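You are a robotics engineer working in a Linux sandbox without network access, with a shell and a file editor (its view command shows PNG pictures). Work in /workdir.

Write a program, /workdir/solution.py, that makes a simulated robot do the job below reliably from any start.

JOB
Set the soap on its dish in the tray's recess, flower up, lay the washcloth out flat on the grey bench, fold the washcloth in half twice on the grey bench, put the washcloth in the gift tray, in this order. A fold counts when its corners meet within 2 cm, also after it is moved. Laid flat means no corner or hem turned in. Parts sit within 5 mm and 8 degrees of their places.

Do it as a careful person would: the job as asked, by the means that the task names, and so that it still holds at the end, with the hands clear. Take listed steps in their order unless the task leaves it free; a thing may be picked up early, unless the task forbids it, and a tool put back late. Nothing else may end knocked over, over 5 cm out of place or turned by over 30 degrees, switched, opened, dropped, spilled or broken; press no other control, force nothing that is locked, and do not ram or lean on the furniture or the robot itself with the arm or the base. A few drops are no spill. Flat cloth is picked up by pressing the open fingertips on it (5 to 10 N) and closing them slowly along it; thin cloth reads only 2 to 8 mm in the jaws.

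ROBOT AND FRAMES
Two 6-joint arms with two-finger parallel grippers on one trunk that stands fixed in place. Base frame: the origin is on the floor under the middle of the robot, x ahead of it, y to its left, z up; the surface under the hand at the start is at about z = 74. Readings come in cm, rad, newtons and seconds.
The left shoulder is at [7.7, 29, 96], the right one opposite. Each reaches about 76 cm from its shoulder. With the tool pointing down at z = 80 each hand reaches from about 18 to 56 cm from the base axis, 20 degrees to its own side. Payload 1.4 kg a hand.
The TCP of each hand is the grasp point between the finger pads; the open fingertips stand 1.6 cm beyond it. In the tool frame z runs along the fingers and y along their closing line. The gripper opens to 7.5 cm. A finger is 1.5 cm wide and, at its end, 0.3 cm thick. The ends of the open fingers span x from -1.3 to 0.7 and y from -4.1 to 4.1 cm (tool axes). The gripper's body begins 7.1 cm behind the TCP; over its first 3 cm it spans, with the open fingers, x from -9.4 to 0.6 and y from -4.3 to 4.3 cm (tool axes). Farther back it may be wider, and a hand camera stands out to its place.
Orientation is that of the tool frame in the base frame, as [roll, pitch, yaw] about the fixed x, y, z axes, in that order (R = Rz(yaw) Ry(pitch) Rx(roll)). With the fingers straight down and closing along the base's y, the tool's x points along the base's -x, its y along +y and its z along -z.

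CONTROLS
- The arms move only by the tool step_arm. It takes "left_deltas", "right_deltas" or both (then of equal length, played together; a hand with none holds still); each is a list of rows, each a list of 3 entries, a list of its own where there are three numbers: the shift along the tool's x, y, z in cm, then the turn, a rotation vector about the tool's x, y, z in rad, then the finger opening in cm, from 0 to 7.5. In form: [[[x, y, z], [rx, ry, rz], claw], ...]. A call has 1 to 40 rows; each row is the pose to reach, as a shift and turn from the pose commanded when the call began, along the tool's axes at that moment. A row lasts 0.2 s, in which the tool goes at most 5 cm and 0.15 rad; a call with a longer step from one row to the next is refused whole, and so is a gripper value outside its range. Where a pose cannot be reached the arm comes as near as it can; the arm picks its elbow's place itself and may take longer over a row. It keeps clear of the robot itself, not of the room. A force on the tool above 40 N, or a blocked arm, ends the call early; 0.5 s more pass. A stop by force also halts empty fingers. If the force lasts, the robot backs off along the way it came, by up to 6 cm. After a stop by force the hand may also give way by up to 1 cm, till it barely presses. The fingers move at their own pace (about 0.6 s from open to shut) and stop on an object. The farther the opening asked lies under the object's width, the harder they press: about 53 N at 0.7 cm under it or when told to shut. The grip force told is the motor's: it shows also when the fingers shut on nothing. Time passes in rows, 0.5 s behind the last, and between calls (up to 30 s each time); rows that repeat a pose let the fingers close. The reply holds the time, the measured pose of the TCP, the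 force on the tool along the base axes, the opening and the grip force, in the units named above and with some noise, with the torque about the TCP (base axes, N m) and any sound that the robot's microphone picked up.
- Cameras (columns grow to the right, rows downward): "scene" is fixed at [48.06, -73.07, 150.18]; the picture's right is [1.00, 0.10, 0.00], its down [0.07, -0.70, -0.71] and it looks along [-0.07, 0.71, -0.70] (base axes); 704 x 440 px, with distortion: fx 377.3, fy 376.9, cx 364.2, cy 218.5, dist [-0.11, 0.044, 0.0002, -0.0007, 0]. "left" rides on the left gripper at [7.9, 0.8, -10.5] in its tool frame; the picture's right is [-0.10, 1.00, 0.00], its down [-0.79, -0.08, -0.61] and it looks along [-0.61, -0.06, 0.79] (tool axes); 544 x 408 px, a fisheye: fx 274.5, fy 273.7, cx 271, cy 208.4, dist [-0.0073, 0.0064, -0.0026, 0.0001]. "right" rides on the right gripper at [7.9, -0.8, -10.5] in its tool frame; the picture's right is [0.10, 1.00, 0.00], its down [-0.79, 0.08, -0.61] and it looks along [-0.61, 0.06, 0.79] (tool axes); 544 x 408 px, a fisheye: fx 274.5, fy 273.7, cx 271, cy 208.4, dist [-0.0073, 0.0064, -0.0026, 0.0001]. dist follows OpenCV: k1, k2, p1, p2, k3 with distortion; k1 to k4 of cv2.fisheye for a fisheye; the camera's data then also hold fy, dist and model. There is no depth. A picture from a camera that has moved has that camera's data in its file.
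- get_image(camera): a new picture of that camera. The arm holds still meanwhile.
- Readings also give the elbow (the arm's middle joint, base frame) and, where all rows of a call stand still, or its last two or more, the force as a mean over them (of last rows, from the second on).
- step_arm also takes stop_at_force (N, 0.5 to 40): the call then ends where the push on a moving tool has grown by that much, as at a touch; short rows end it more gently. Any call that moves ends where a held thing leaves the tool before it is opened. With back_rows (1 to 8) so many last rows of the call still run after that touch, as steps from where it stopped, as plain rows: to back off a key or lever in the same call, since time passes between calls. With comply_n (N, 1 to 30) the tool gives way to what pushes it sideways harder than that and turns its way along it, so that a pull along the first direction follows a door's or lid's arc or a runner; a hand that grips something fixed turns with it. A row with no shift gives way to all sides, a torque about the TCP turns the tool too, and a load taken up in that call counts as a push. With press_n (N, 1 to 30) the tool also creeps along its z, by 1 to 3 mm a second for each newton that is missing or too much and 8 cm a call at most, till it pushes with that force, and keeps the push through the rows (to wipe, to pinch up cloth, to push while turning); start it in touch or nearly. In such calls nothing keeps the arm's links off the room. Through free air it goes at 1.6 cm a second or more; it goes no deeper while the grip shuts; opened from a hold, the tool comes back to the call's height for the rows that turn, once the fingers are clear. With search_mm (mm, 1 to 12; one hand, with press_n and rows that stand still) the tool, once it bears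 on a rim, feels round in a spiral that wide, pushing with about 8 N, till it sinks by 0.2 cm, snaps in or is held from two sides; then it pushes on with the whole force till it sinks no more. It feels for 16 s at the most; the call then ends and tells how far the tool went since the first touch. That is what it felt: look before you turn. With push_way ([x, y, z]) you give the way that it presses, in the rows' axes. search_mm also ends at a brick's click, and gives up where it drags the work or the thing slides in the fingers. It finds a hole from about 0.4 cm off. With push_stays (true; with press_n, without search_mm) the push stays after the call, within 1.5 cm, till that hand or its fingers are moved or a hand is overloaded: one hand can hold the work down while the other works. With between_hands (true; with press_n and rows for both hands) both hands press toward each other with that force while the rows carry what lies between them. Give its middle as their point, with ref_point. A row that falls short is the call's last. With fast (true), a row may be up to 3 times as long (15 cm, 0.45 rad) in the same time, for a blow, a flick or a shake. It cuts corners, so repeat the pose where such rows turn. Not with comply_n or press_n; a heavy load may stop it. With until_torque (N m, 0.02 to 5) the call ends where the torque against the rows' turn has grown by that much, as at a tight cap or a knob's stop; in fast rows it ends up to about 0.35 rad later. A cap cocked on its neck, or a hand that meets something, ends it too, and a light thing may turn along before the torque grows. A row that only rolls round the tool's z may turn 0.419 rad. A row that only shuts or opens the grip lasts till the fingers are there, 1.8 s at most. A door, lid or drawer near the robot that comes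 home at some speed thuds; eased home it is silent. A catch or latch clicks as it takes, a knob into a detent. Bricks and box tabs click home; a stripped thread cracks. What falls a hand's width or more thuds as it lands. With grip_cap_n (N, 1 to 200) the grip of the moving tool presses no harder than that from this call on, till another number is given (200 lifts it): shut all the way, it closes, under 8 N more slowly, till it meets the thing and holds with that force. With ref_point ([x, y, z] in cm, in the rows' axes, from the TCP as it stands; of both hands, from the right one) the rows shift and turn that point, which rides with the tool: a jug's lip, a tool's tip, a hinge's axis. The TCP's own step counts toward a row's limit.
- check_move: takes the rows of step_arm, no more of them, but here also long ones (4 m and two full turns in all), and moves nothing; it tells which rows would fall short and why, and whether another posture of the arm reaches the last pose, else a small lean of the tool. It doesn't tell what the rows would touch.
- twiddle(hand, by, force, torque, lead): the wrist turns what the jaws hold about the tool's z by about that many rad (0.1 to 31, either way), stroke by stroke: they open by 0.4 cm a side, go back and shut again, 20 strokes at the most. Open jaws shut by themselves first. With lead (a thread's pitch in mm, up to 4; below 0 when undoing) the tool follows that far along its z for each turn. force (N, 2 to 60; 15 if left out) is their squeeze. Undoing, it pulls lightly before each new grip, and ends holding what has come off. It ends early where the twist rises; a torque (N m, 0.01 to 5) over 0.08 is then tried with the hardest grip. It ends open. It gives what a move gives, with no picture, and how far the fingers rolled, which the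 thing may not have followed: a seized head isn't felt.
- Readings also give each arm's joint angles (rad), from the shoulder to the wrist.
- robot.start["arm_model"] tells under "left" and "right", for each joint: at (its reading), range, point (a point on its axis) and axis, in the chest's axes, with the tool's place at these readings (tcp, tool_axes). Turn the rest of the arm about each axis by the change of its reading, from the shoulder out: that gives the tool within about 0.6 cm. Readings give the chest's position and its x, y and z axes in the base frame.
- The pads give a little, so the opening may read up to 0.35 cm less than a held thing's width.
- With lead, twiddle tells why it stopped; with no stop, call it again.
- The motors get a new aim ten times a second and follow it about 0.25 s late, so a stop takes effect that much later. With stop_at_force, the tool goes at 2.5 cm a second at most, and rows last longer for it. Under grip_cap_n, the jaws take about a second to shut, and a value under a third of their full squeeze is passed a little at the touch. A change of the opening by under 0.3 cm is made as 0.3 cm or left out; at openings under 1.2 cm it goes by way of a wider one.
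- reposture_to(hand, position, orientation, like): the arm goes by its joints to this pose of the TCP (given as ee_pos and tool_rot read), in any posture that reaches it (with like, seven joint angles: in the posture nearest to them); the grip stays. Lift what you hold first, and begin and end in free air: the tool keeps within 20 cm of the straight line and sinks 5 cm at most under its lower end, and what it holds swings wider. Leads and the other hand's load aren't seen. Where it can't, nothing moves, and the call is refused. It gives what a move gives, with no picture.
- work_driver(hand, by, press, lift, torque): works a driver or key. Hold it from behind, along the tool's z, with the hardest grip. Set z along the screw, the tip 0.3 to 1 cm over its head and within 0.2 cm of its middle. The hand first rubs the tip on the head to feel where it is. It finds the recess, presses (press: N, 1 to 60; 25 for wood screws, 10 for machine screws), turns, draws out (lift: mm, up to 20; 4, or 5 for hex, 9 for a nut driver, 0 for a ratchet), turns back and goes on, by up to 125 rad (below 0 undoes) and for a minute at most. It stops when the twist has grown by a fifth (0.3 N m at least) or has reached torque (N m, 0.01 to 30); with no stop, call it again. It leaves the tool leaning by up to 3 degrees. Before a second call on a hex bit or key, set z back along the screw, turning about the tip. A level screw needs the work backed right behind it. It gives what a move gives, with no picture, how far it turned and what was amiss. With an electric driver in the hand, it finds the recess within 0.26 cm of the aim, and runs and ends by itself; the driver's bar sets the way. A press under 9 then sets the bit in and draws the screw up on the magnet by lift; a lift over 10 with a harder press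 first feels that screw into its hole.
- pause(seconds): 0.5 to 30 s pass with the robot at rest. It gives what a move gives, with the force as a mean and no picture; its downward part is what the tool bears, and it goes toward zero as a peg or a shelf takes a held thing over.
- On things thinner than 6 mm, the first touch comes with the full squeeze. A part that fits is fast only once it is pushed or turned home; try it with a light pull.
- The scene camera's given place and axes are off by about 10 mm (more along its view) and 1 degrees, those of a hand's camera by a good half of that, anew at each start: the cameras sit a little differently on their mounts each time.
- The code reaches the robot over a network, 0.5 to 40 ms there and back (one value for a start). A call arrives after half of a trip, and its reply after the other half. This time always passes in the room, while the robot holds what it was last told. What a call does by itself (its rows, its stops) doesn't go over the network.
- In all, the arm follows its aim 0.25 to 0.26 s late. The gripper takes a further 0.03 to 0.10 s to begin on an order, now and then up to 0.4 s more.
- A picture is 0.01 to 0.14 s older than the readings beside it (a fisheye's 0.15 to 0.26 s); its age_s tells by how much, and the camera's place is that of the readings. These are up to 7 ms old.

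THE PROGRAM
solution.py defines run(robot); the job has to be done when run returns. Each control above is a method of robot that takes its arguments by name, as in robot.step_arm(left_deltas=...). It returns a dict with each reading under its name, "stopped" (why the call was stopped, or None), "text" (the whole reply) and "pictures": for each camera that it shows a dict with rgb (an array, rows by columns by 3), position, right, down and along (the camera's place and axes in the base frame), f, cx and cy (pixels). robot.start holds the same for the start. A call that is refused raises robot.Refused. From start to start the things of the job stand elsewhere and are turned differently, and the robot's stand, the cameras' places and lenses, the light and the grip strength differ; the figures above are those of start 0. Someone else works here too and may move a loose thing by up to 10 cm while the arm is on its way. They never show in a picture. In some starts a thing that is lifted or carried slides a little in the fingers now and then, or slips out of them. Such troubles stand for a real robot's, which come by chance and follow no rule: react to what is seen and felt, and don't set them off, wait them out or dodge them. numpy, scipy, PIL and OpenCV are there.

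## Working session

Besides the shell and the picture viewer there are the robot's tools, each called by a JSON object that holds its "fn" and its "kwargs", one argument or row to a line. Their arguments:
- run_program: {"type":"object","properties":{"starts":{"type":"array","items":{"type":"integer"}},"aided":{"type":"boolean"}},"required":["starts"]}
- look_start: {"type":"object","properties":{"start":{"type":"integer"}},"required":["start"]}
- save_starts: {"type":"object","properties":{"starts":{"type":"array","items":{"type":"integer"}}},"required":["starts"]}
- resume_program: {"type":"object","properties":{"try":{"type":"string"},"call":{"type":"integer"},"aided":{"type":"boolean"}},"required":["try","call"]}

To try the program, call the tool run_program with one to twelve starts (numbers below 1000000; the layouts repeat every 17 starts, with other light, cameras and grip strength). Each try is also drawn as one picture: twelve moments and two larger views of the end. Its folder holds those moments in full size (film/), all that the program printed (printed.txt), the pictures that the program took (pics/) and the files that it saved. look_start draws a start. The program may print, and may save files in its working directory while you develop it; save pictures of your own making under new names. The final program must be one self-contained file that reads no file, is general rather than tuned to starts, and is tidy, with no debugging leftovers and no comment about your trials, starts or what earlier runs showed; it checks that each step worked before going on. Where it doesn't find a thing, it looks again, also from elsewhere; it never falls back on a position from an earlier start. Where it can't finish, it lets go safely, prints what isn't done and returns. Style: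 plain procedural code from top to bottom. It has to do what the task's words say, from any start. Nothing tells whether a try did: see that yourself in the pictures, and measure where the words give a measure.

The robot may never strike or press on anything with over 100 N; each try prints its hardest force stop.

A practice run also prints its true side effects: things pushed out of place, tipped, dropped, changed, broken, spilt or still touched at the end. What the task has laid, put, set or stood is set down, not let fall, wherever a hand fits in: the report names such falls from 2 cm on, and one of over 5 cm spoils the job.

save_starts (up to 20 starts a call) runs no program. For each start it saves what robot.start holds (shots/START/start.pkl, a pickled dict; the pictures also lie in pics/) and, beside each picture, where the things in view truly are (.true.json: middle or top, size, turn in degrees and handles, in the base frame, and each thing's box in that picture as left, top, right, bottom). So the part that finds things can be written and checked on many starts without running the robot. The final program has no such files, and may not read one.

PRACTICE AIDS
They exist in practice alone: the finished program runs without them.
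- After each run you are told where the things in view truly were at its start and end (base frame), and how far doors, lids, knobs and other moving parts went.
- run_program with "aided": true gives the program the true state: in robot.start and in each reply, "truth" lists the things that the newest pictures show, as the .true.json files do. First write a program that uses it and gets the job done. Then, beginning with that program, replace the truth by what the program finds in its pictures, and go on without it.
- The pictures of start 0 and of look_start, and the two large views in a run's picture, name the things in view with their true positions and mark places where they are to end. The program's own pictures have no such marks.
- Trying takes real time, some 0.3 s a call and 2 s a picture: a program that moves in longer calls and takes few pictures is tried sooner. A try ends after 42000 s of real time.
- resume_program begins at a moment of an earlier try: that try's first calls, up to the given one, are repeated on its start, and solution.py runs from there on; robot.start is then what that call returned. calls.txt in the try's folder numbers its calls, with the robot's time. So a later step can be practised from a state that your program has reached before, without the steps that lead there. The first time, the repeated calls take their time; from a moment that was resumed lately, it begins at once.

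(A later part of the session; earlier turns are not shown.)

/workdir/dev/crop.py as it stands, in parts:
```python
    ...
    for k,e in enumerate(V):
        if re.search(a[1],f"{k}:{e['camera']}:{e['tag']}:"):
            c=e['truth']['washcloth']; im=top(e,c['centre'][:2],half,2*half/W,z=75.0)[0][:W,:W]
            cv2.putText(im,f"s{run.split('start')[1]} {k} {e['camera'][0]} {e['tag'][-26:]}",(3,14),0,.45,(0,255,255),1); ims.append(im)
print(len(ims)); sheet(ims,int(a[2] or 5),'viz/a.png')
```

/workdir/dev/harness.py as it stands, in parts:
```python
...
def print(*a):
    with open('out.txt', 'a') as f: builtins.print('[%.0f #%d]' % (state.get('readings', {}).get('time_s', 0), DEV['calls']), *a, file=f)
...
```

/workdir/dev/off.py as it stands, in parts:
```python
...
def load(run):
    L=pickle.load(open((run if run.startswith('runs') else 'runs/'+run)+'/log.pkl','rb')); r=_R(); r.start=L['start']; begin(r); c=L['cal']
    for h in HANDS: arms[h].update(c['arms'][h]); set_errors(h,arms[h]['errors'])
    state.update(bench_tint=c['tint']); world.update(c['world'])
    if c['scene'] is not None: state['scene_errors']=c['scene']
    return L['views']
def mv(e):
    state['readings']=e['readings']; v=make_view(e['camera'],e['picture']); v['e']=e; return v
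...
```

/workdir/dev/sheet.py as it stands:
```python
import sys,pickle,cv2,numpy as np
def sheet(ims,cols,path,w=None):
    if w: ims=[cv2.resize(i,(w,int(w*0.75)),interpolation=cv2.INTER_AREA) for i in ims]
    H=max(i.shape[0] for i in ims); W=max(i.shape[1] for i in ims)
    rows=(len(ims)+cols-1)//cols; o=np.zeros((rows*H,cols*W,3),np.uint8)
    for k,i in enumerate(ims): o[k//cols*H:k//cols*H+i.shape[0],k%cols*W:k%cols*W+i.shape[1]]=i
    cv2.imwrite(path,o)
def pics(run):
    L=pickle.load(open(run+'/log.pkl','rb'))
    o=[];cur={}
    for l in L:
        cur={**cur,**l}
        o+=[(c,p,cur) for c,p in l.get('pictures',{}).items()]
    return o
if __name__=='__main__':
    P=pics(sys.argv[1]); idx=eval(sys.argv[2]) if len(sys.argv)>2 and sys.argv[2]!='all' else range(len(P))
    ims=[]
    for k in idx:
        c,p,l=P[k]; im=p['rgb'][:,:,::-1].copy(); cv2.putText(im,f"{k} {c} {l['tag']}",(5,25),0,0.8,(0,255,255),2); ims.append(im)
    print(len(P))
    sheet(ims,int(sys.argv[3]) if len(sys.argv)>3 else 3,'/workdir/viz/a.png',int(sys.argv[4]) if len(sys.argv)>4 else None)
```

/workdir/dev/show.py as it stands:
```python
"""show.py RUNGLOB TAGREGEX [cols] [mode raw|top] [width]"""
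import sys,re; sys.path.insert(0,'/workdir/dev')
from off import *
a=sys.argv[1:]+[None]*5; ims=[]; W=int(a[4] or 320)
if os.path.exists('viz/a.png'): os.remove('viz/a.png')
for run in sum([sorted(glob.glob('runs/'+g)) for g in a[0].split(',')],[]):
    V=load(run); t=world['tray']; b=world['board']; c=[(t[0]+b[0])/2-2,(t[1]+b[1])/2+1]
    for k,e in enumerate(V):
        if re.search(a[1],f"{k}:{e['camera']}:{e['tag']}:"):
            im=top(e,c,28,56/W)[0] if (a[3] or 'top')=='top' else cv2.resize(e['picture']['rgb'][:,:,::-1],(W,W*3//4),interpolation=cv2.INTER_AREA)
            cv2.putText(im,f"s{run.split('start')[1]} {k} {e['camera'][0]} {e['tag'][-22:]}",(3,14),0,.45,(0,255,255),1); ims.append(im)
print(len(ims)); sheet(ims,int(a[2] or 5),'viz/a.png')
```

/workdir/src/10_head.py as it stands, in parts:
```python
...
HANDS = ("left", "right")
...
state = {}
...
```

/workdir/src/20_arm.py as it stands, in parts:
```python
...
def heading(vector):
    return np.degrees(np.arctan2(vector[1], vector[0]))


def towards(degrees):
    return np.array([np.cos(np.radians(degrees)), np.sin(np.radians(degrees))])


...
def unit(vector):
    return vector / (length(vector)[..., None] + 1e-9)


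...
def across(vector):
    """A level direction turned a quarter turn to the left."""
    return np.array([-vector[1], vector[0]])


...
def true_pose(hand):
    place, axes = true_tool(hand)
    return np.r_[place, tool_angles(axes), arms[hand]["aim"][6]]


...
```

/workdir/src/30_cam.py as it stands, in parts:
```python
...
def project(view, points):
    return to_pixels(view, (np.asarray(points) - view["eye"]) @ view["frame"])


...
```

View /workdir/viz/a.png

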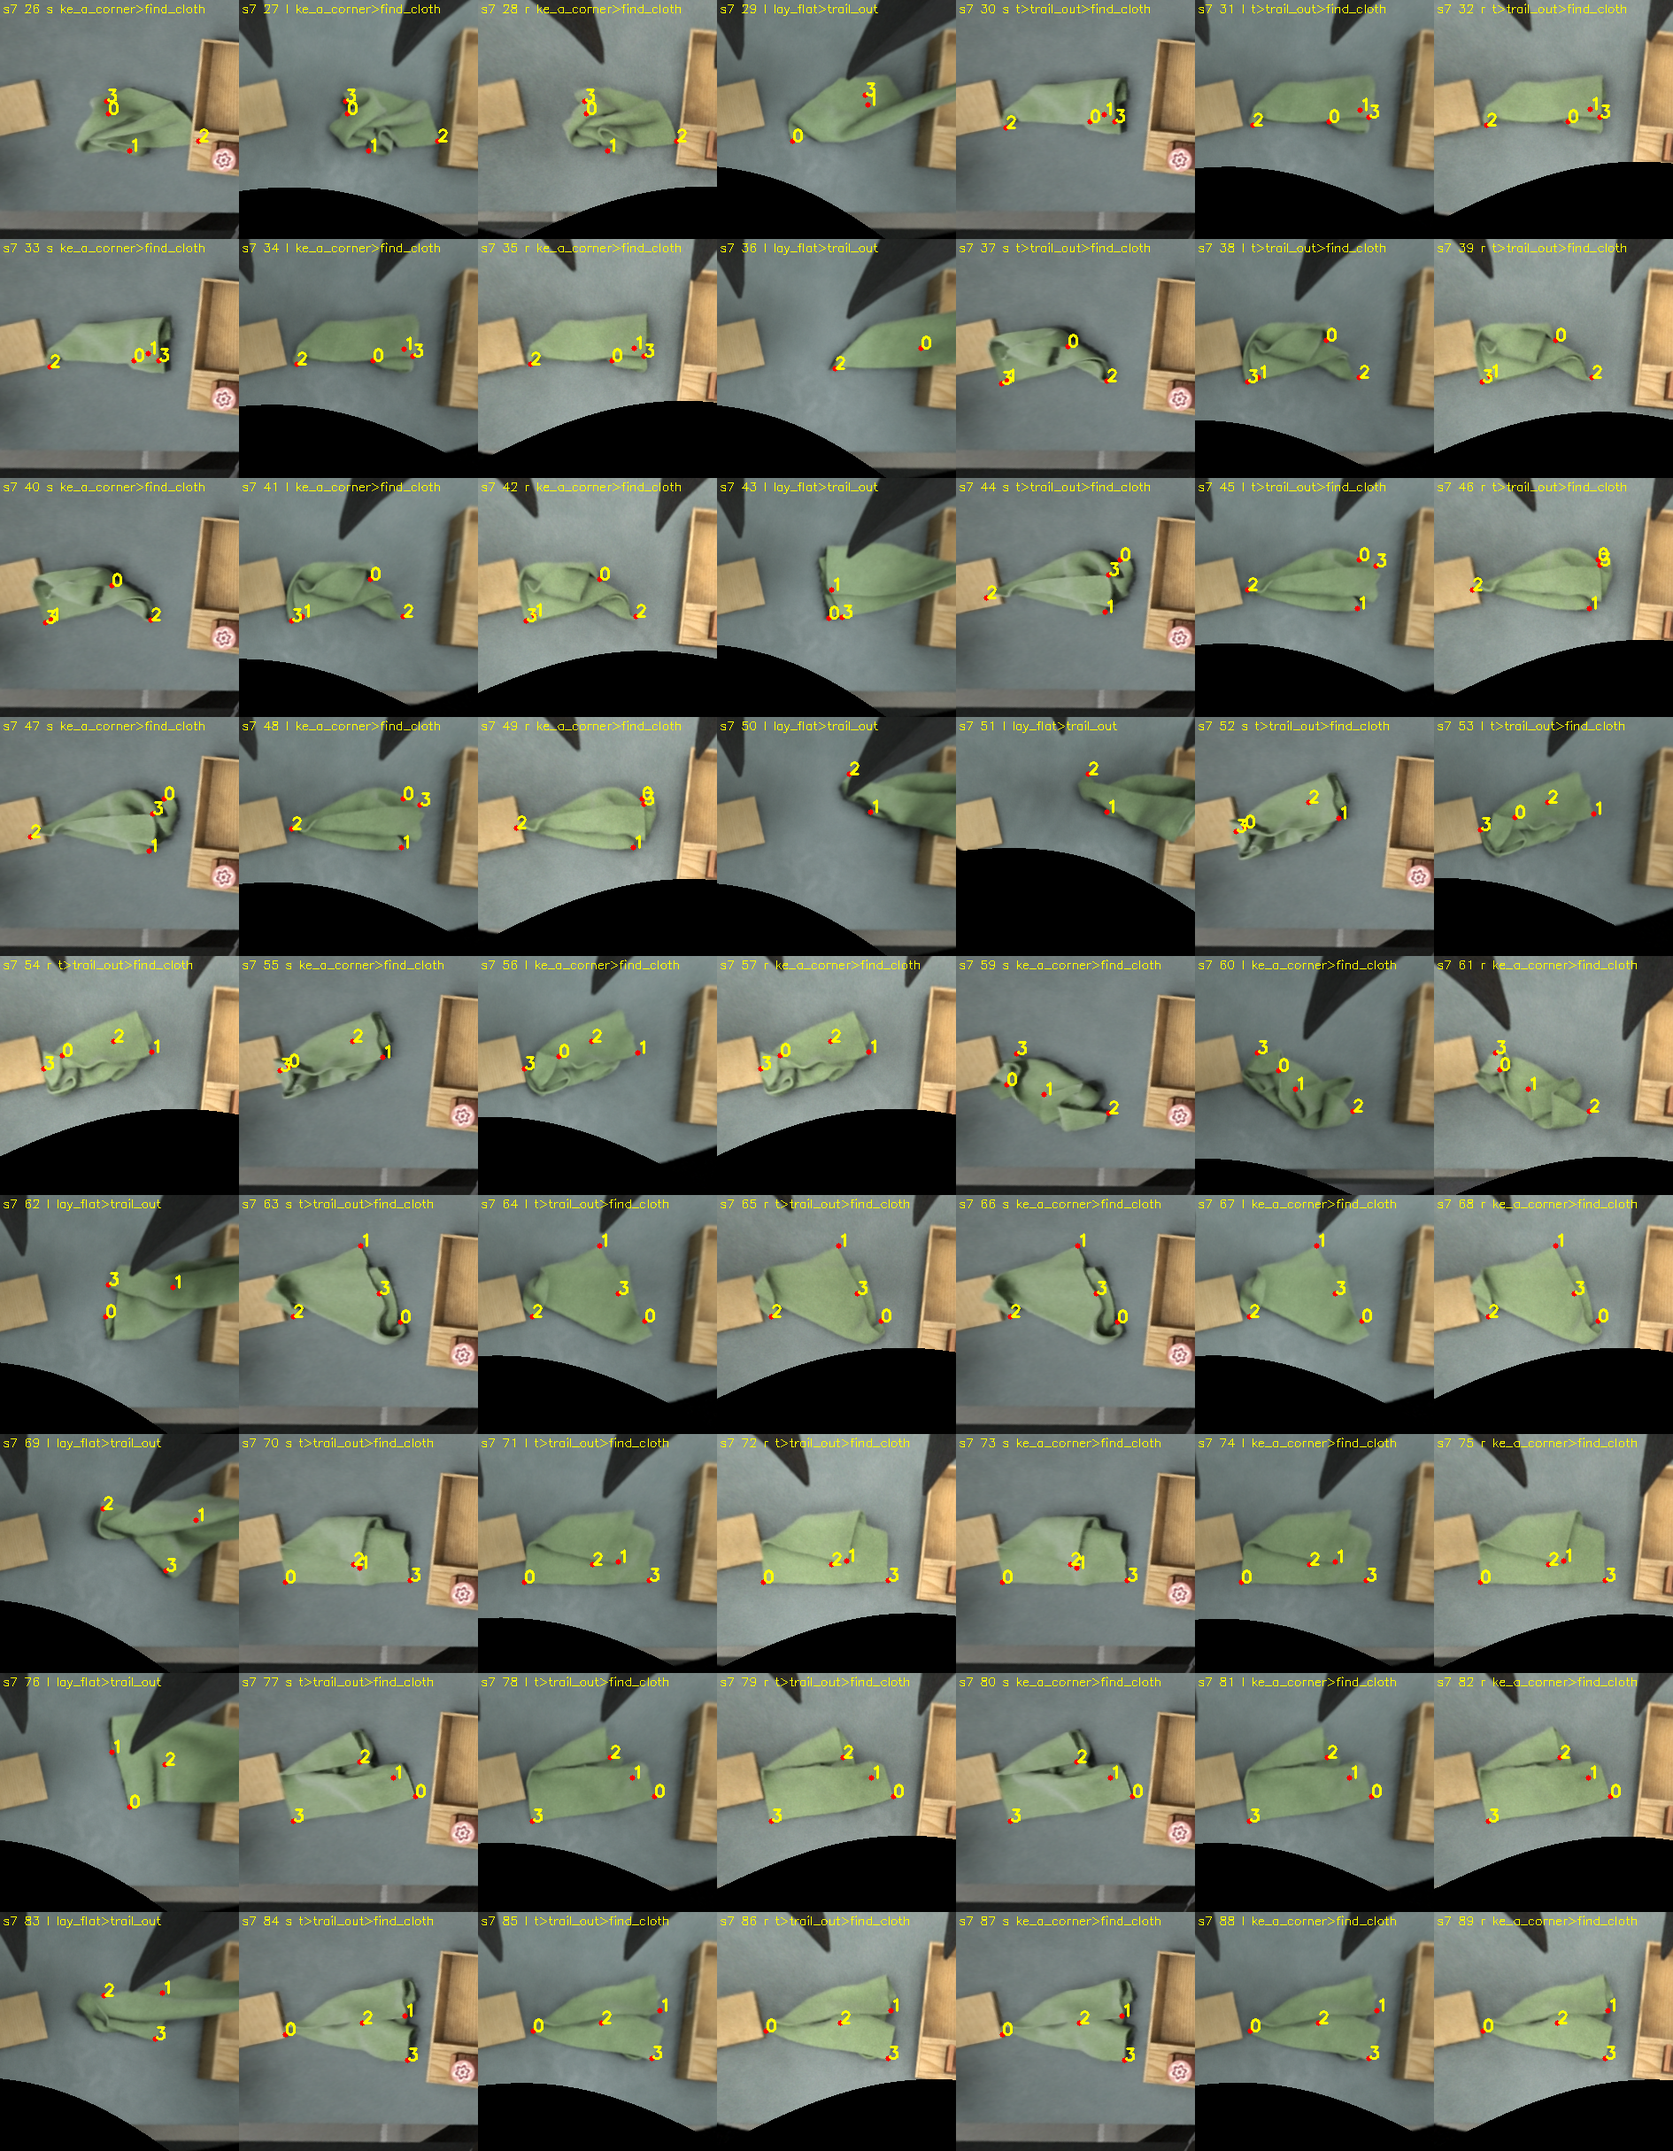

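```bash
cd /workdir && grep -E 'pinch|scoop|trails|STOP' runs/016_start10/out.txt runs/016_start12/out.txt | cut -d: -f2- | cut -c1-110 | head -40; python3 dev/show.py '016_start10,016_start12' '^(\d|[2-5]\d):(right:.*take_a_corner|left:lay_flat>trail_out:)' 7 top 250
```

```text
[144 #99] . pinch right True 0.32
[149 #101] STOPPED lay_flat>trail_out stopped in row 12 (right hand): the force on the tool passed its limit a
[152 #103] STOPPED  stopped in row 4 (right hand): the force on the tool passed its limit at 49 N (the reading
[179 #119] . pinch right True 0.32
[190 #124] the cloth trails 27.5 cm
[238 #151] . scoop right True 0.42
[252 #157] the cloth trails 27.7 cm
[300 #184] . scoop right True 0.36
[311 #189] the cloth trails 19.9 cm
[361 #216] . scoop right True 0.46
[375 #222] the cloth trails 10.0 cm
[434 #249] . scoop right True 0.29
[456 #265] STOPPED trail_out>take_a_corner>pinch stopped in row 12 (right hand): the held thing left the tool;
[461 #266] . pinch right True 0.4
[472 #271] the cloth trails 15.2 cm
[528 #298] . scoop right True 0.7
[541 #304] the cloth trails 3.1 cm
[593 #332] . scoop right True 0.4
[604 #337] the cloth trails 10.7 cm
[659 #365] . scoop right True 0.29
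[671 #370] the cloth trails 9.5 cm
[720 #397] . scoop right True 0.4
[134 #97] . pinch right True 0.39
[208 #147] . pinch right True 0.66
[219 #152] the cloth trails 30.6 cm
[269 #179] . scoop right True 0.51
[280 #184] the cloth trails 30.7 cm
[342 #212] . scoop right True 0.51
[354 #217] the cloth trails 23.5 cm
[404 #243] . scoop right True 0.51
[417 #249] the cloth trails 22.1 cm
[466 #276] . scoop right True 0.39
[495 #294] . pinch right True 0.39
[506 #299] the cloth trails 25.0 cm
[557 #327] . scoop right True 0.62
[572 #333] the cloth trails 26.1 cm
[628 #361] . scoop right True 0.47
[643 #367] the cloth trails 29.7 cm
[691 #394] . scoop right True 0.47
[704 #399] the cloth trails 25.5 cm
18
```

View /workdir/viz/a.png

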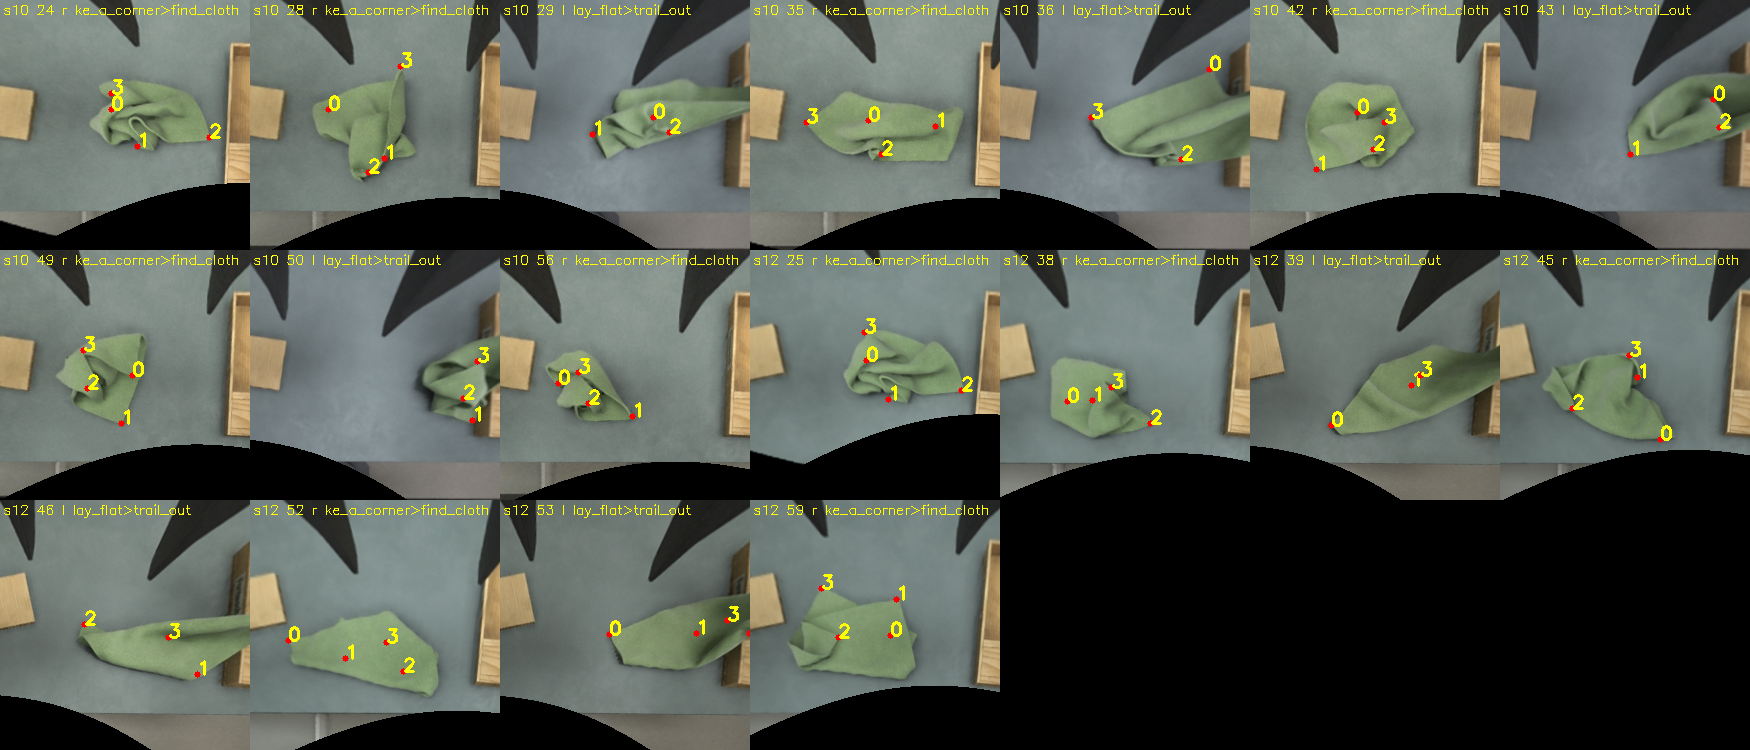

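```bash
cd /workdir && cat dev/lg.py; python3 dev/lg.py 016_start10 97 106 right; grep -n -E '^(10[0-4]) ' runs/016_start10/calls.txt; python3 - <<'E'
import pickle
L=pickle.load(open('/workdir/runs/016_start10/log.pkl','rb'))
for c,t,r in L['log']:
    if c in (101,103): print(c,{k:v for k,v in r.items() if 'left' not in k})
print([o for o in L['odd'] if 95<o[0]<110])
E
```

```text
import sys; sys.path.insert(0,'/workdir/dev')
from off import *
np.set_printoptions(precision=1)
run=sys.argv[1]; load(run); L=pickle.load(open('runs/'+run+'/log.pkl','rb'))['log']; a,b=map(int,sys.argv[2:4])
for n,t,r in L:
    if a<=n<=b:
        state['readings']=r; o=f"#{n} {r['time_s']:.1f}"
        for h in (sys.argv[4:] or HANDS): o+=f" {h[0]}{true_pose(h)[:6]} F{np.array(r[h+'_contact_force']).round(0)} g{r[h+'_finger_gap']} f{r[h+'_finger_force']:.0f}"
        print(o,(r['stopped'] or '')[:50])
#97 139.1 r[ 39.8 -13.6  75.3  56.8  -0.1   0.4] F[-5. -3.  1.] g3.5 f0 
#98 143.1 r[ 40.  -13.8  74.3  57.   -0.2  -0.2] F[ 3.  2. 13.] g0.34 f58 
#99 144.0 r[ 40.  -13.8  75.6  56.8  -0.   -0.1] F[-1. -0. -3.] g0.32 f58 
#100 148.6 r[ 41.4  11.8 112.   41.5  54.    5.9] F[-2. -1. -1.] g0.29 f58 
#101 151.4 r[42.7 -0.7 95.4 59.5 16.4  1.3] F[-6. -3. -2.] g0.29 f58 stopped in row 12 (right hand): the force on the t
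#102 152.4 r[41.9 -0.1 95.4 61.6 15.9 -9.9] F[17. -2.  3.] g0.27 f58 
#103 153.7 r[ 42.7  -0.1  94.1  62.6  18.9 -14. ] F[-6. -6.  1.] g0.29 f58 stopped in row 4 (right hand): the force on the to
#104 155.7 r[ 42.8  -0.1  94.2  62.6  18.9 -14. ] F[-4. -4. -2.] g7.47 f0 
#105 160.4 r[ 19.4 -40.1  92.1 -34.9  -1.3  -1.4] F[-2.  3. -2.] g7.47 f0 
100:100 148.6 s step_arm
101:101 151.4 s step_arm
102:102 152.4 s step_arm
103:103 153.7 s step_arm
104:104 155.7 s step_arm
101 {'stopped': 'stopped in row 12 (right hand): the force on the tool passed its limit at 42 N (the readings are from after the stop); the commanded pose is now the measured one', 'time_s': 151.4, 'right_ee_pos': [43.09, -0.14, 97.25], 'right_tool_rot': [3.117, 0.304, -2.089], 'right_contact_force': [-5.5, -3.2, -2.3], 'right_moment': [0.08, 0.01, -0.01], 'right_finger_gap': 0.29, 'right_finger_force': 58.0, 'right_joint angles': [0.665, 0.792, 0.0, 0.737, 1.339, 1.435, -0.374], 'right_elbow': [22.4, -17.2, 114.51], "right joints allow a turn about the tool's z of": [2.443, -1.571], 'chest position': [-0.0, -0.02, 96.01], 'chest axes': [[1.0, 0.0, 0.0], [0.0, 1.0, 0.0], [0.0, 0.0, 1.0]], 'stops so far': '1, the hardest at 42 N', 'stopped in row 12 (right hand)': 'the force on the tool passed its limit at 42 N (the readings are from after the stop); the commanded pose is now the measured one'}
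103 {'stopped': 'stopped in row 4 (right hand): the force on the tool passed its limit at 49 N (the readings are from after the stop); the commanded pose is now the measured one', 'time_s': 153.7, 'right_ee_pos': [42.78, 0.73, 96.06], 'right_tool_rot': [-2.899, 0.347, -2.037], 'right_contact_force': [-5.6, -5.6, 0.7], 'right_moment': [0.04, -0.05, -0.02], 'right_finger_gap': 0.29, 'right_finger_force': 57.7, 'right_joint angles': [0.764, 0.611, 0.0, 1.124, 1.002, 1.688, -0.321], 'right_elbow': [18.41, -18.1, 117.61], "right joints allow a turn about the tool's z of": [2.443, -1.745], 'chest position': [-0.0, -0.02, 96.01], 'chest axes': [[1.0, 0.0, 0.0], [0.0, 1.0, 0.0], [0.0, 0.0, 1.0]], 'stops so far': '2, the hardest at 49 N', 'stopped in row 4 (right hand)': 'the force on the tool passed its limit at 49 N (the readings are from after the stop); the commanded pose is now the measured one'}
[(102, '', ['stops so far: 1, the hardest at 42 N']), (104, '', ['stops so far: 2, the hardest at 49 N']), (105, '', ['stops so far: 2, the hardest at 49 N']), (108, 'trail_out>take_a_corner>find_cloth', ['stops so far: 2, the hardest at 49 N']), (109, 'trail_out>take_a_corner>find_cloth', ['stops so far: 2, the hardest at 49 N'])]
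```

View /workdir/runs/016_start10/film.png

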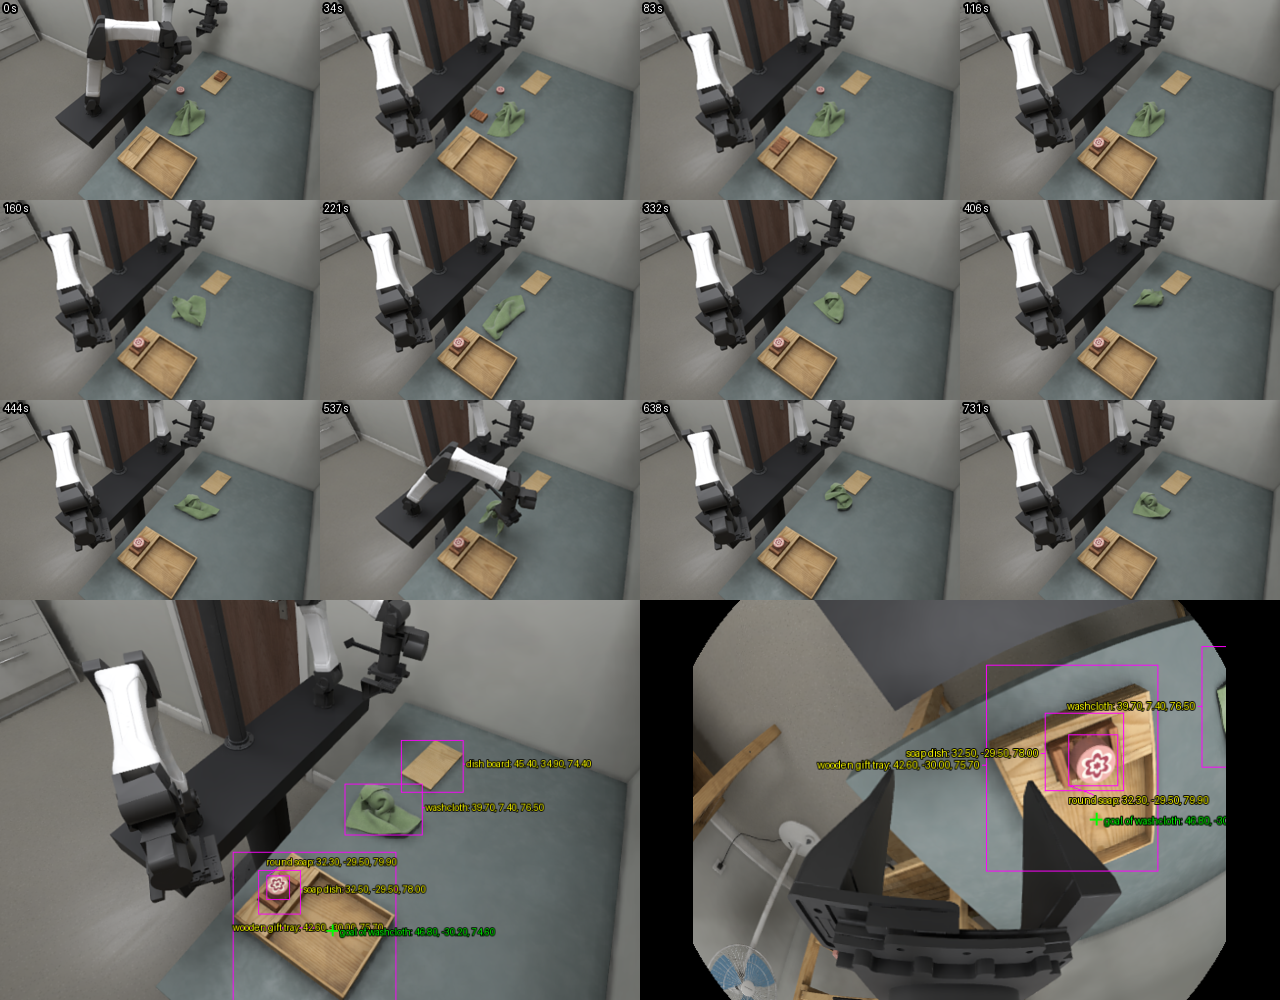

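```bash
cd /workdir && grep -E 'next corner|ODD|scoop|starting|laid out' runs/016_start0/out.txt runs/016_start3/out.txt runs/016_start9/out.txt | sed -E 's/runs.016_//; s/out.txt//; s/lay_flat>take_neighbouring_corner>//; s/hand out of reach, approached as far as the arm can//' | cut -c1-170 | awk 'NR<=4 || /start3/ && c++<3 || /start9/ && /ODD|next|start.*over/ || /starting/'; python3 dev/show.py '016_start0,016_start3,016_start9,016_start4,016_start5' 'left:lay_flat>take_neighbouring_corner:' 6 top 280
```

```text
start0/:[236 #158] the next corner makes 95 degrees, 24.0 cm from the held one
start0/:[236 #159] ODD take_edge left : row 4 (row 4: the arm would meet the other arm; short by 3.1 cm and 0.052 rad) / the left forearm leant on something, up to 8 N
start0/:[239 #162] ODD take_neighbouring_corner>take_edge>scoop left : row 1 (row 1: the arm would meet the other arm; short by 1.0 cm and 0.0 rad) / the left forearm lea
start0/:[240 #162] . scoop left False 6.96
start0/:[254 #176] starting over with the washcloth: the left hand did not get hold of the washcloth's edge
start0/:[531 #324] starting over with the washcloth: the washcloth would not hang from a corner
start3/:[191 #136] the next corner makes 94 degrees, 23.2 cm from the held one
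start3/:[191 #137] ODD take_edge left : row 4 (row 4: the arm would meet the other arm; short by 3.8 cm and 0.07 rad)
start3/:[193 #140] ODD take_neighbouring_corner>take_edge>scoop left : row 1 (row 1: the arm would meet the other arm; short by 1.7 cm and 0.017 rad)
start3/:[206 #154] starting over with the washcloth: the left hand did not get hold of the washcloth's edge
start3/:[296 #203] starting over with the washcloth: no second corner of the washcloth came free
start3/:[560 #349] starting over with the washcloth: the washcloth would not hang from a corner
start9/:[195 #133] the next corner makes 93 degrees, 25.6 cm from the held one
start9/:[323 #210] starting over with the washcloth: the first fold is not true
start9/:[406 #256] the next corner makes 91 degrees, 25.0 cm from the held one
start9/:[411 #262] ODD take_neighbouring_corner>take_edge>scoop left : row 1 (row 1: the arm would meet the robot's body; short by 0.0 cm and 0.0 rad)
start9/:[420 #271] ODD take_neighbouring_corner>take_edge>scoop left : row 1 (row 1: the arm would meet the robot's body; short by 0.0 cm and 0.0 rad)
start9/:[428 #274] starting over with the washcloth: the washcloth slipped from the fingers
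start9/:[690 #421] starting over with the washcloth: the washcloth would not hang from a corner
8
```

View /workdir/viz/a.png

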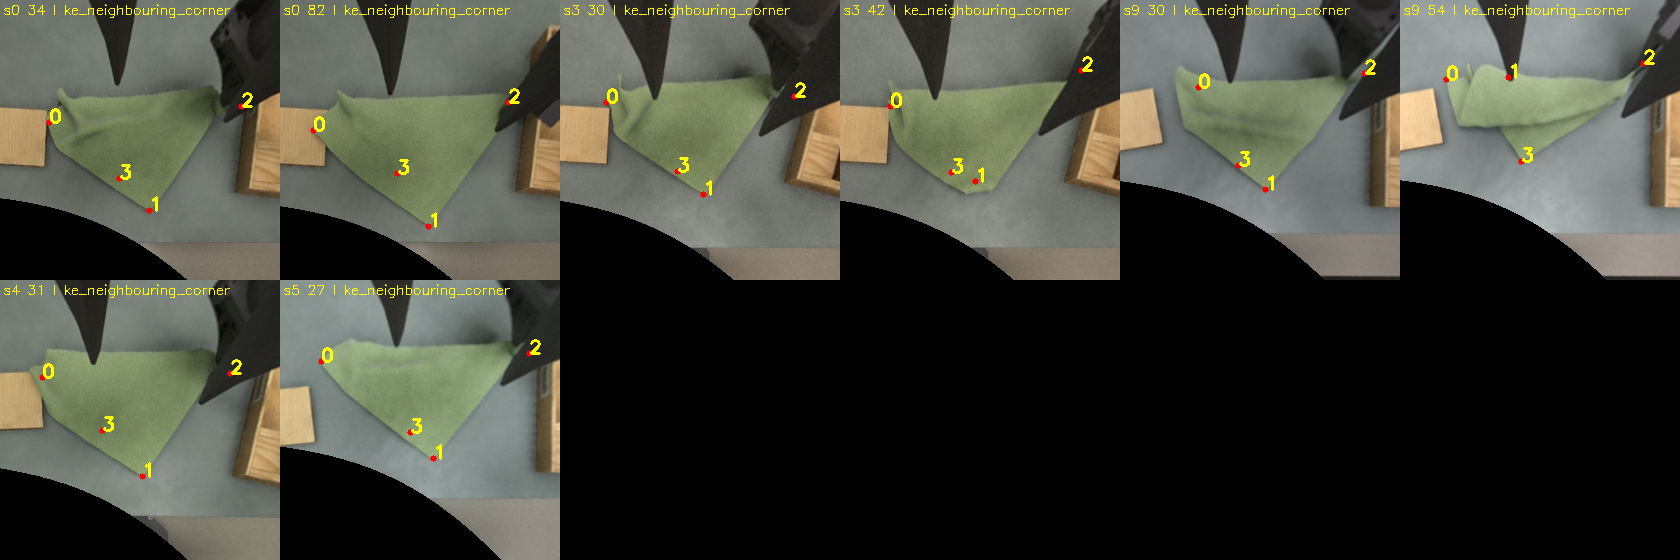

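```bash
cd /workdir && cat > dev/b10.py <<'E'
import sys; sys.path.insert(0,'/workdir/dev')
from off import *
np.set_printoptions(precision=0)
for run in sorted(glob.glob('runs/01[56]*')):
    V=load(run); L=pickle.load(open(run+'/log.pkl','rb')); odd={o[0]:o[2] for o in L['odd']}; last=-99
    for n,t,r in L['log']:
        if t.endswith('take_neighbouring_corner>take_edge') and n>last+25:
            last=n; state['readings']=r
            print(run[5:],n,'L',true_pose('left')[:6],'R',true_pose('right')[:6],'elb',np.array(r['right_elbow']),np.array(r['left_elbow']),[x[-90:] for x in odd.get(n,[]) if 'reach' in x or 'leant' in x])
E
python3 dev/b10.py; grep -l -E 'leant' runs/01[56]*/out.txt; python3 - <<'E'
import pickle,glob
for run in sorted(glob.glob('/workdir/runs/01[56]*')):
    L=pickle.load(open(run+'/log.pkl','rb'))
    o=[(n,t[-30:],x) for n,t,l in L['odd'] for x in l if 'stops so far' not in x and 'out of reach' not in x]
    if o: print(run[-11:],len(o),o[:4])
E
```

```text
015_start11 267 L [ 33. -12.  81. -34.   8.  -3.] R [ 52. -27.  77.  50.   1.  -0.] elb [ 30. -26. 110.] [ 20.   9. 108.] []
015_start12 165 L [ 43.   2.  86. -28.   7.  -1.] R [ 59. -12.  77.  52.  16. -10.] elb [ 31. -20. 106.] [ 26.  16. 110.] ['he arm can: row 4 (row 4: the arm would meet the other arm; short by 2.4 cm and 0.035 rad)']
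015_start3 247 L [ 35.  -5.  81. -29.   0.   1.] R [ 52. -16.  77. -49.   0.   1.] elb [ 31. -25. 108.] [ 22.  11. 110.] []
015_start5 131 L [ 37.   1.  81. -36.   0.   0.] R [ 56. -15.  77.  51.   8.  -5.] elb [ 31. -21. 106.] [ 23.  15. 113.] []
015_start6 259 L [ 44.  -6.  81. -50.  13.   1.] R [ 59. -26.  77.  51.   7.  -6.] elb [ 32. -26. 105.] [ 24.  12. 108.] []
015_start7 165 L [ 35.   8.  81. -37.  -0.   0.] R [52. -7. 77. 51. 10. -4.] elb [ 29. -17. 106.] [ 20.  18. 117.] []
015_start8 104 L [ 37. -11.  81. -34.  10.  -3.] R [ 56. -25.  77.  51.   5.  -5.] elb [ 32. -26. 106.] [ 21.  10. 108.] []
015_start8 275 L [ 41. -11.  81. -38.  16.  -3.] R [ 56. -25.  77.  51.   5.  -5.] elb [ 32. -26. 106.] [ 22.  10. 108.] []
015_start9 171 L [ 34.  -4.  81. -38.  -0.   0.] R [ 52. -20.  77.  50.   1.  -0.] elb [ 31. -23. 107.] [ 22.  11. 110.] []
015_start9 342 L [ 35.  -1.  81. -44.  -0.   1.] R [ 52. -20.  77. -50.  -1.   1.] elb [ 31. -27. 109.] [ 21.  13. 113.] []
016_start0 159 L [ 41.  -0.  84. -31.   1.   1.] R [ 59. -16.  77.  51.  16. -10.] elb [ 31. -22. 105.] [ 24.  14. 110.] ['he arm can: row 4 (row 4: the arm would meet the other arm; short by 3.1 cm and 0.052 rad)', 'the left forearm leant on something, up to 8 N']
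016_start0 392 L [ 38.  -1.  81. -30.   1.   1.] R [ 59. -15.  77. -41.  10.  14.] elb [ 32. -25. 106.] [ 22.  14. 112.] []
016_start2 115 L [ 34.  -2.  81. -36.   0.   0.] R [ 52. -17.  77.  50.   3.  -2.] elb [ 31. -21. 106.] [ 22.  13. 111.] []
016_start2 343 L [ 40.  10.  81. -62.  -0.   0.] R [ 52. -17.  77. -40.   1.   2.] elb [ 32. -25. 106.] [ 23.  18. 114.] []
016_start2 395 L [ 35.  -0.  82. -39.   0.   1.] R [ 52. -17.  77.  50.   4.  -2.] elb [ 31. -21. 106.] [ 22.  14. 112.] []
016_start3 137 L [ 35.  -1.  85. -32.  -0.   1.] R [ 52. -16.  77.  50.   2.  -1.] elb [ 31. -21. 106.] [ 22.  14. 113.] ['the arm can: row 4 (row 4: the arm would meet the other arm; short by 3.8 cm and 0.07 rad)']
016_start4 133 L [ 38.  10.  81. -35.   1.   1.] R [56. -5. 77. 52. 19. -8.] elb [ 29. -17. 106.] [ 23.  19. 115.] []
016_start5 113 L [ 38.   1.  81. -37.  -0.   1.] R [ 56. -15.  77.  51.   8.  -4.] elb [ 31. -21. 106.] [ 23.  14. 112.] []
016_start6 100 L [ 40. -10.  81. -35.  13.  -4.] R [ 59. -25.  76.  51.   7.  -6.] elb [ 32. -26. 106.] [ 23.  11. 108.] []
016_start6 342 L [ 46.  -5.  81. -56.  14.   4.] R [ 59. -26.  77. -50.   6.   7.] elb [ 32. -30. 106.] [ 24.  12. 108.] []
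016_start8 118 L [ 38.  -7.  81. -41.   7.  -1.] R [ 56. -25.  77.  51.   5.  -4.] elb [ 32. -26. 106.] [ 22.  10. 108.] []
016_start9 134 L [ 33.  -4.  81. -36.  -0.   1.] R [ 52. -20.  77.  50.   0.  -0.] elb [ 31. -22. 107.] [ 21.  12. 111.] []
016_start9 257 L [ 39.  -0.  81. -53.   0.   0.] R [ 52. -20.  77. -50.  -0.   1.] elb [ 31. -27. 109.] [ 23.  13. 110.] []
runs/016_start0/out.txt
/016_start0 13 [(159, '_neighbouring_corner>take_edge', 'the left forearm leant on something, up to 8 N'), (162, 'bouring_corner>take_edge>scoop', 'the left forearm leant on something, up to 12 N'), (163, '_neighbouring_corner>take_edge', 'the left forearm leant on something, up to 6 N'), (164, '_neighbouring_corner>take_edge', 'the right forearm leant on something, up to 6 N')]
```

```bash
cd /workdir && cat > dev/b11.py <<'E'
import sys; sys.path.insert(0,'/workdir/dev')
from off import *
np.set_printoptions(precision=1,floatmode='fixed',sign=' ')
own=lambda e:np.array(e['truth']['washcloth']['own_corners'])
for run in sorted(glob.glob('runs/'+sys.argv[1])):
    V=load(run); L=pickle.load(open(run+'/log.pkl','rb'))['log']
    ks=[k for k,e in enumerate(V) if e['who'].endswith('fold_in_half>take_edge') and not V[k-1]['who'].endswith('fold_in_half>take_edge')]
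    for k0 in ks:
        C=own(V[k0]); near=np.argsort(C[:,0])[:2]; far=np.argsort(C[:,0])[2:]
        B,Cc=near[np.argsort(C[near,1])]; A,D=far[np.argsort(C[far,1])]
        k1=next((k for k in range(k0,len(V)) if V[k]['who'].endswith('fold_in_half>measure_sheet')),None)
        if k1 is None: continue
        F=own(V[k1]); left=unit(F[D,:2]-F[A,:2]); ah=-across(left); R=np.c_[ah,left]
        def pose(k,h): state['readings']=V[k]['readings']; return true_pose(h)
        g={}
        for n,t,r in L:
            if V[k0]['call']<n<V[k1]['call'] and t.endswith('scoop'):
                state['readings']=r
                for h in HANDS:
                    if r[h+'_finger_gap']<1 and h not in g: g[h]=true_pose(h)
        o=f"{run[5:]:12} F1 flat near z {C[[Cc,B],2]-74} grip L{(g['left'][:2]-C[Cc,:2])@R} R{(g['right'][:2]-C[B,:2])@R}"
        if V[k1-1]['tag']=='before_release':
            P=own(V[k1-1]); o+=f" rel L{(pose(k1-1,'left')[:2]-P[D,:2])@R} R{(pose(k1-1,'right')[:2]-P[A,:2])@R}"
        print(o,f"-> C-D{(F[Cc,:2]-F[D,:2])@R} B-A{(F[B,:2]-F[A,:2])@R} z{F[[Cc,B],2]-74}")
        k2=next((k for k in range(k1,min(k1+9,len(V))) if V[k]['who'].endswith('fold_again>measure_sheet')),None)
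        if k2 is None: continue
        G=own(V[k2]); g=None
        for n,t,r in L:
            if V[k1]['call']<n<V[k2]['call'] and t.endswith('scoop') and r['left_finger_gap']<1: state['readings']=r; g=true_pose('left'); gap=r['left_finger_gap']; break
        P=own(V[k2-1]); p=pose(k2-1,'left'); R2=np.c_[towards(p[3]),across(towards(p[3]))]; S=own(V[k2-2])
        print(f"{'':12} F2 grip-D{(g[:2]-F[D,:2])@R} yaw{g[3]-heading(ah):.0f} p{g[4]:.0f} gap{gap} rel-A{(p[:2]-P[A,:2])@R2} yaw{p[3]-heading(ah):.0f} p{p[4]:.0f} r{p[5]:.0f} Amoved{(P[A,:2]-S[A,:2])@R2} heldD{(P[D,:2]-p[:2])@R2} -> B{(G[B,:2]-G[A,:2])@R2} C{(G[Cc,:2]-G[A,:2])@R2} D{(G[D,:2]-G[A,:2])@R2}")
E
python3 dev/b11.py '016*'
```

```text
016_start0   F1 flat near z [ 0.3  0.3] grip L[ 3.2 -1.7] R[ 3.8  1.9] rel L[-3.5 -2.6] R[-3.7  0.9] -> C-D[ 0.4 -1.4] B-A[-1.3 -0.7] z[ 1.7  2.0]
             F2 grip-D[-3.0 -3.6] yaw-2 p14 gap0.48 rel-A[-5.3  2.8] yaw2 p18 r-3 Amoved[-0.1 -0.1] heldD[ 2.2  0.3] -> B[-0.9 -0.8] C[-2.6 -1.2] D[-2.5  0.8]
016_start2   F1 flat near z [ 0.6  0.4] grip L[ 3.3 -1.4] R[ 3.5  1.7] rel L[-3.1 -2.3] R[-4.0  0.9] -> C-D[ 0.4 -1.5] B-A[-1.2 -0.7] z[ 1.9  1.9]
016_start2   F1 flat near z [ 0.7  1.3] grip L[ 3.7 -1.1] R[ 2.7  1.9] rel L[-3.5 -2.1] R[-3.9  1.0] -> C-D[-0.2 -1.6] B-A[-1.0 -0.4] z[ 1.8  1.1]
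             F2 grip-D[-4.1 -3.8] yaw-1 p15 gap0.42 rel-A[-5.5  2.8] yaw-3 p17 r-2 Amoved[ 0.0  0.0] heldD[ 3.4  0.4] -> B[-1.0 -0.4] C[-0.9 -0.2] D[-0.2  1.4]
016_start4   F1 flat near z [ 0.4  0.5] grip L[ 3.3 -1.5] R[ 3.2  1.6] rel L[-3.1 -2.2] R[-4.0  0.7] -> C-D[-0.0 -0.7] B-A[-0.6 -0.5] z[ 1.8  1.9]
             F2 grip-D[-3.6 -3.4] yaw-1 p12 gap0.62 rel-A[-5.1  2.6] yaw-3 p12 r-1 Amoved[ 0.0 -0.2] heldD[ 3.6  1.4] -> B[-0.3 -0.6] C[-1.6 -2.5] D[-1.3 -1.0]
016_start5   F1 flat near z [ 0.5  0.3] grip L[ 3.3 -1.4] R[ 3.1  1.3] rel L[-3.5 -2.1] R[-4.1  0.7] -> C-D[-0.1 -1.1] B-A[-0.8 -0.5] z[ 2.0  1.8]
             F2 grip-D[-4.3 -3.2] yaw-0 p10 gap0.61 rel-A[-5.3  3.3] yaw2 p12 r-2 Amoved[-0.0 -0.4] heldD[ 4.2  0.8] -> B[-0.4 -0.5] C[-1.3 -1.9] D[-1.1 -0.5]
016_start6   F1 flat near z [ 0.3  0.4] grip L[ 3.5 -1.8] R[ 3.4  1.1] rel L[-3.4 -2.2] R[-4.0  0.6] -> C-D[ 0.1 -1.1] B-A[-0.8 -0.6] z[ 2.0  1.9]
             F2 grip-D[-1.6 -4.1] yaw-1 p28 gap0.59 rel-A[-4.6  3.0] yaw9 p33 r-7 Amoved[ 0.1 -0.2] heldD[ 2.2  0.4] -> B[-0.6 -0.5] C[-2.9 -1.8] D[-2.8 -0.7]
016_start6   F1 flat near z [ 0.3  0.3] grip L[ 3.5 -1.8] R[ 3.3  1.6] rel L[-3.4 -2.7] R[-4.0  0.6] -> C-D[ 0.3 -1.4] B-A[-0.8 -0.8] z[ 1.7  1.2]
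             F2 grip-D[-1.6 -3.9] yaw-1 p31 gap0.59 rel-A[-5.5  3.1] yaw-2 p29 r-0 Amoved[ 0.3 -0.2] heldD[ 1.7  1.1] -> B[-0.7 -1.0] C[-2.9 -1.3] D[-3.5 -0.4]
016_start8   F1 flat near z [ 0.6  0.3] grip L[ 3.1 -1.7] R[ 3.2  1.5] rel L[-3.8 -2.2] R[-3.6  1.0] -> C-D[-0.1 -0.8] B-A[ 0.0 -0.2] z[ 1.9  1.8]
             F2 grip-D[-2.7 -3.9] yaw1 p28 gap0.59 rel-A[-4.4  3.2] yaw7 p30 r-3 Amoved[-0.0 -0.1] heldD[ 2.8  1.2] -> B[ 0.1 -0.3] C[-2.1 -1.8] D[-1.5 -0.2]
016_start9   F1 flat near z [ 0.5  0.9] grip L[ 3.5 -1.4] R[ 3.1  1.3] rel L[-4.3 -2.4] R[-3.8  0.0] -> C-D[ 0.7 -1.6] B-A[-0.9 -1.1] z[ 2.1  1.8]
```

```bash
cd /workdir && cat > dev/raw.py <<'E'
"""raw.py RUNGLOBS TAGREGEX cols width [marks] : raw pictures w/ true corners"""
import sys,re; sys.path.insert(0,'/workdir/dev')
from off import *
a=sys.argv[1:]+[None]*5; ims=[]; W=int(a[3] or 400)
if os.path.exists('viz/a.png'): os.remove('viz/a.png')
for run in sum([sorted(glob.glob('runs/'+g)) for g in a[0].split(',')],[]):
    V=load(run)
    for k,e in enumerate(V):
        if re.search(a[1],f"{k}:{e['camera']}:{e['tag']}:"):
            im=e['picture']['rgb'][:,:,::-1].copy(); v=mv(e)
            if a[4]!='0':
                for i,c in enumerate(e['truth']['washcloth']['own_corners']): cv2.circle(im,tuple(int(x) for x in project(v,np.array(c))),2,(0,0,255),-1)
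            im=cv2.resize(im,(W,W*3//4),interpolation=cv2.INTER_AREA)
            cv2.putText(im,f"s{run.split('start')[1]} {k} {e['camera'][0]} {e['tag'][-26:]}",(3,14),0,.45,(0,255,255),1); ims.append(im)
print(len(ims)); sheet(ims,int(a[2] or 4),'viz/a.png')
E
python3 dev/raw.py '016_start5,016_start8' 'fold_again>take_edge|fold2_p|before_release|fold_in_half>measure_sheet' 4 480
```

```text
22
```

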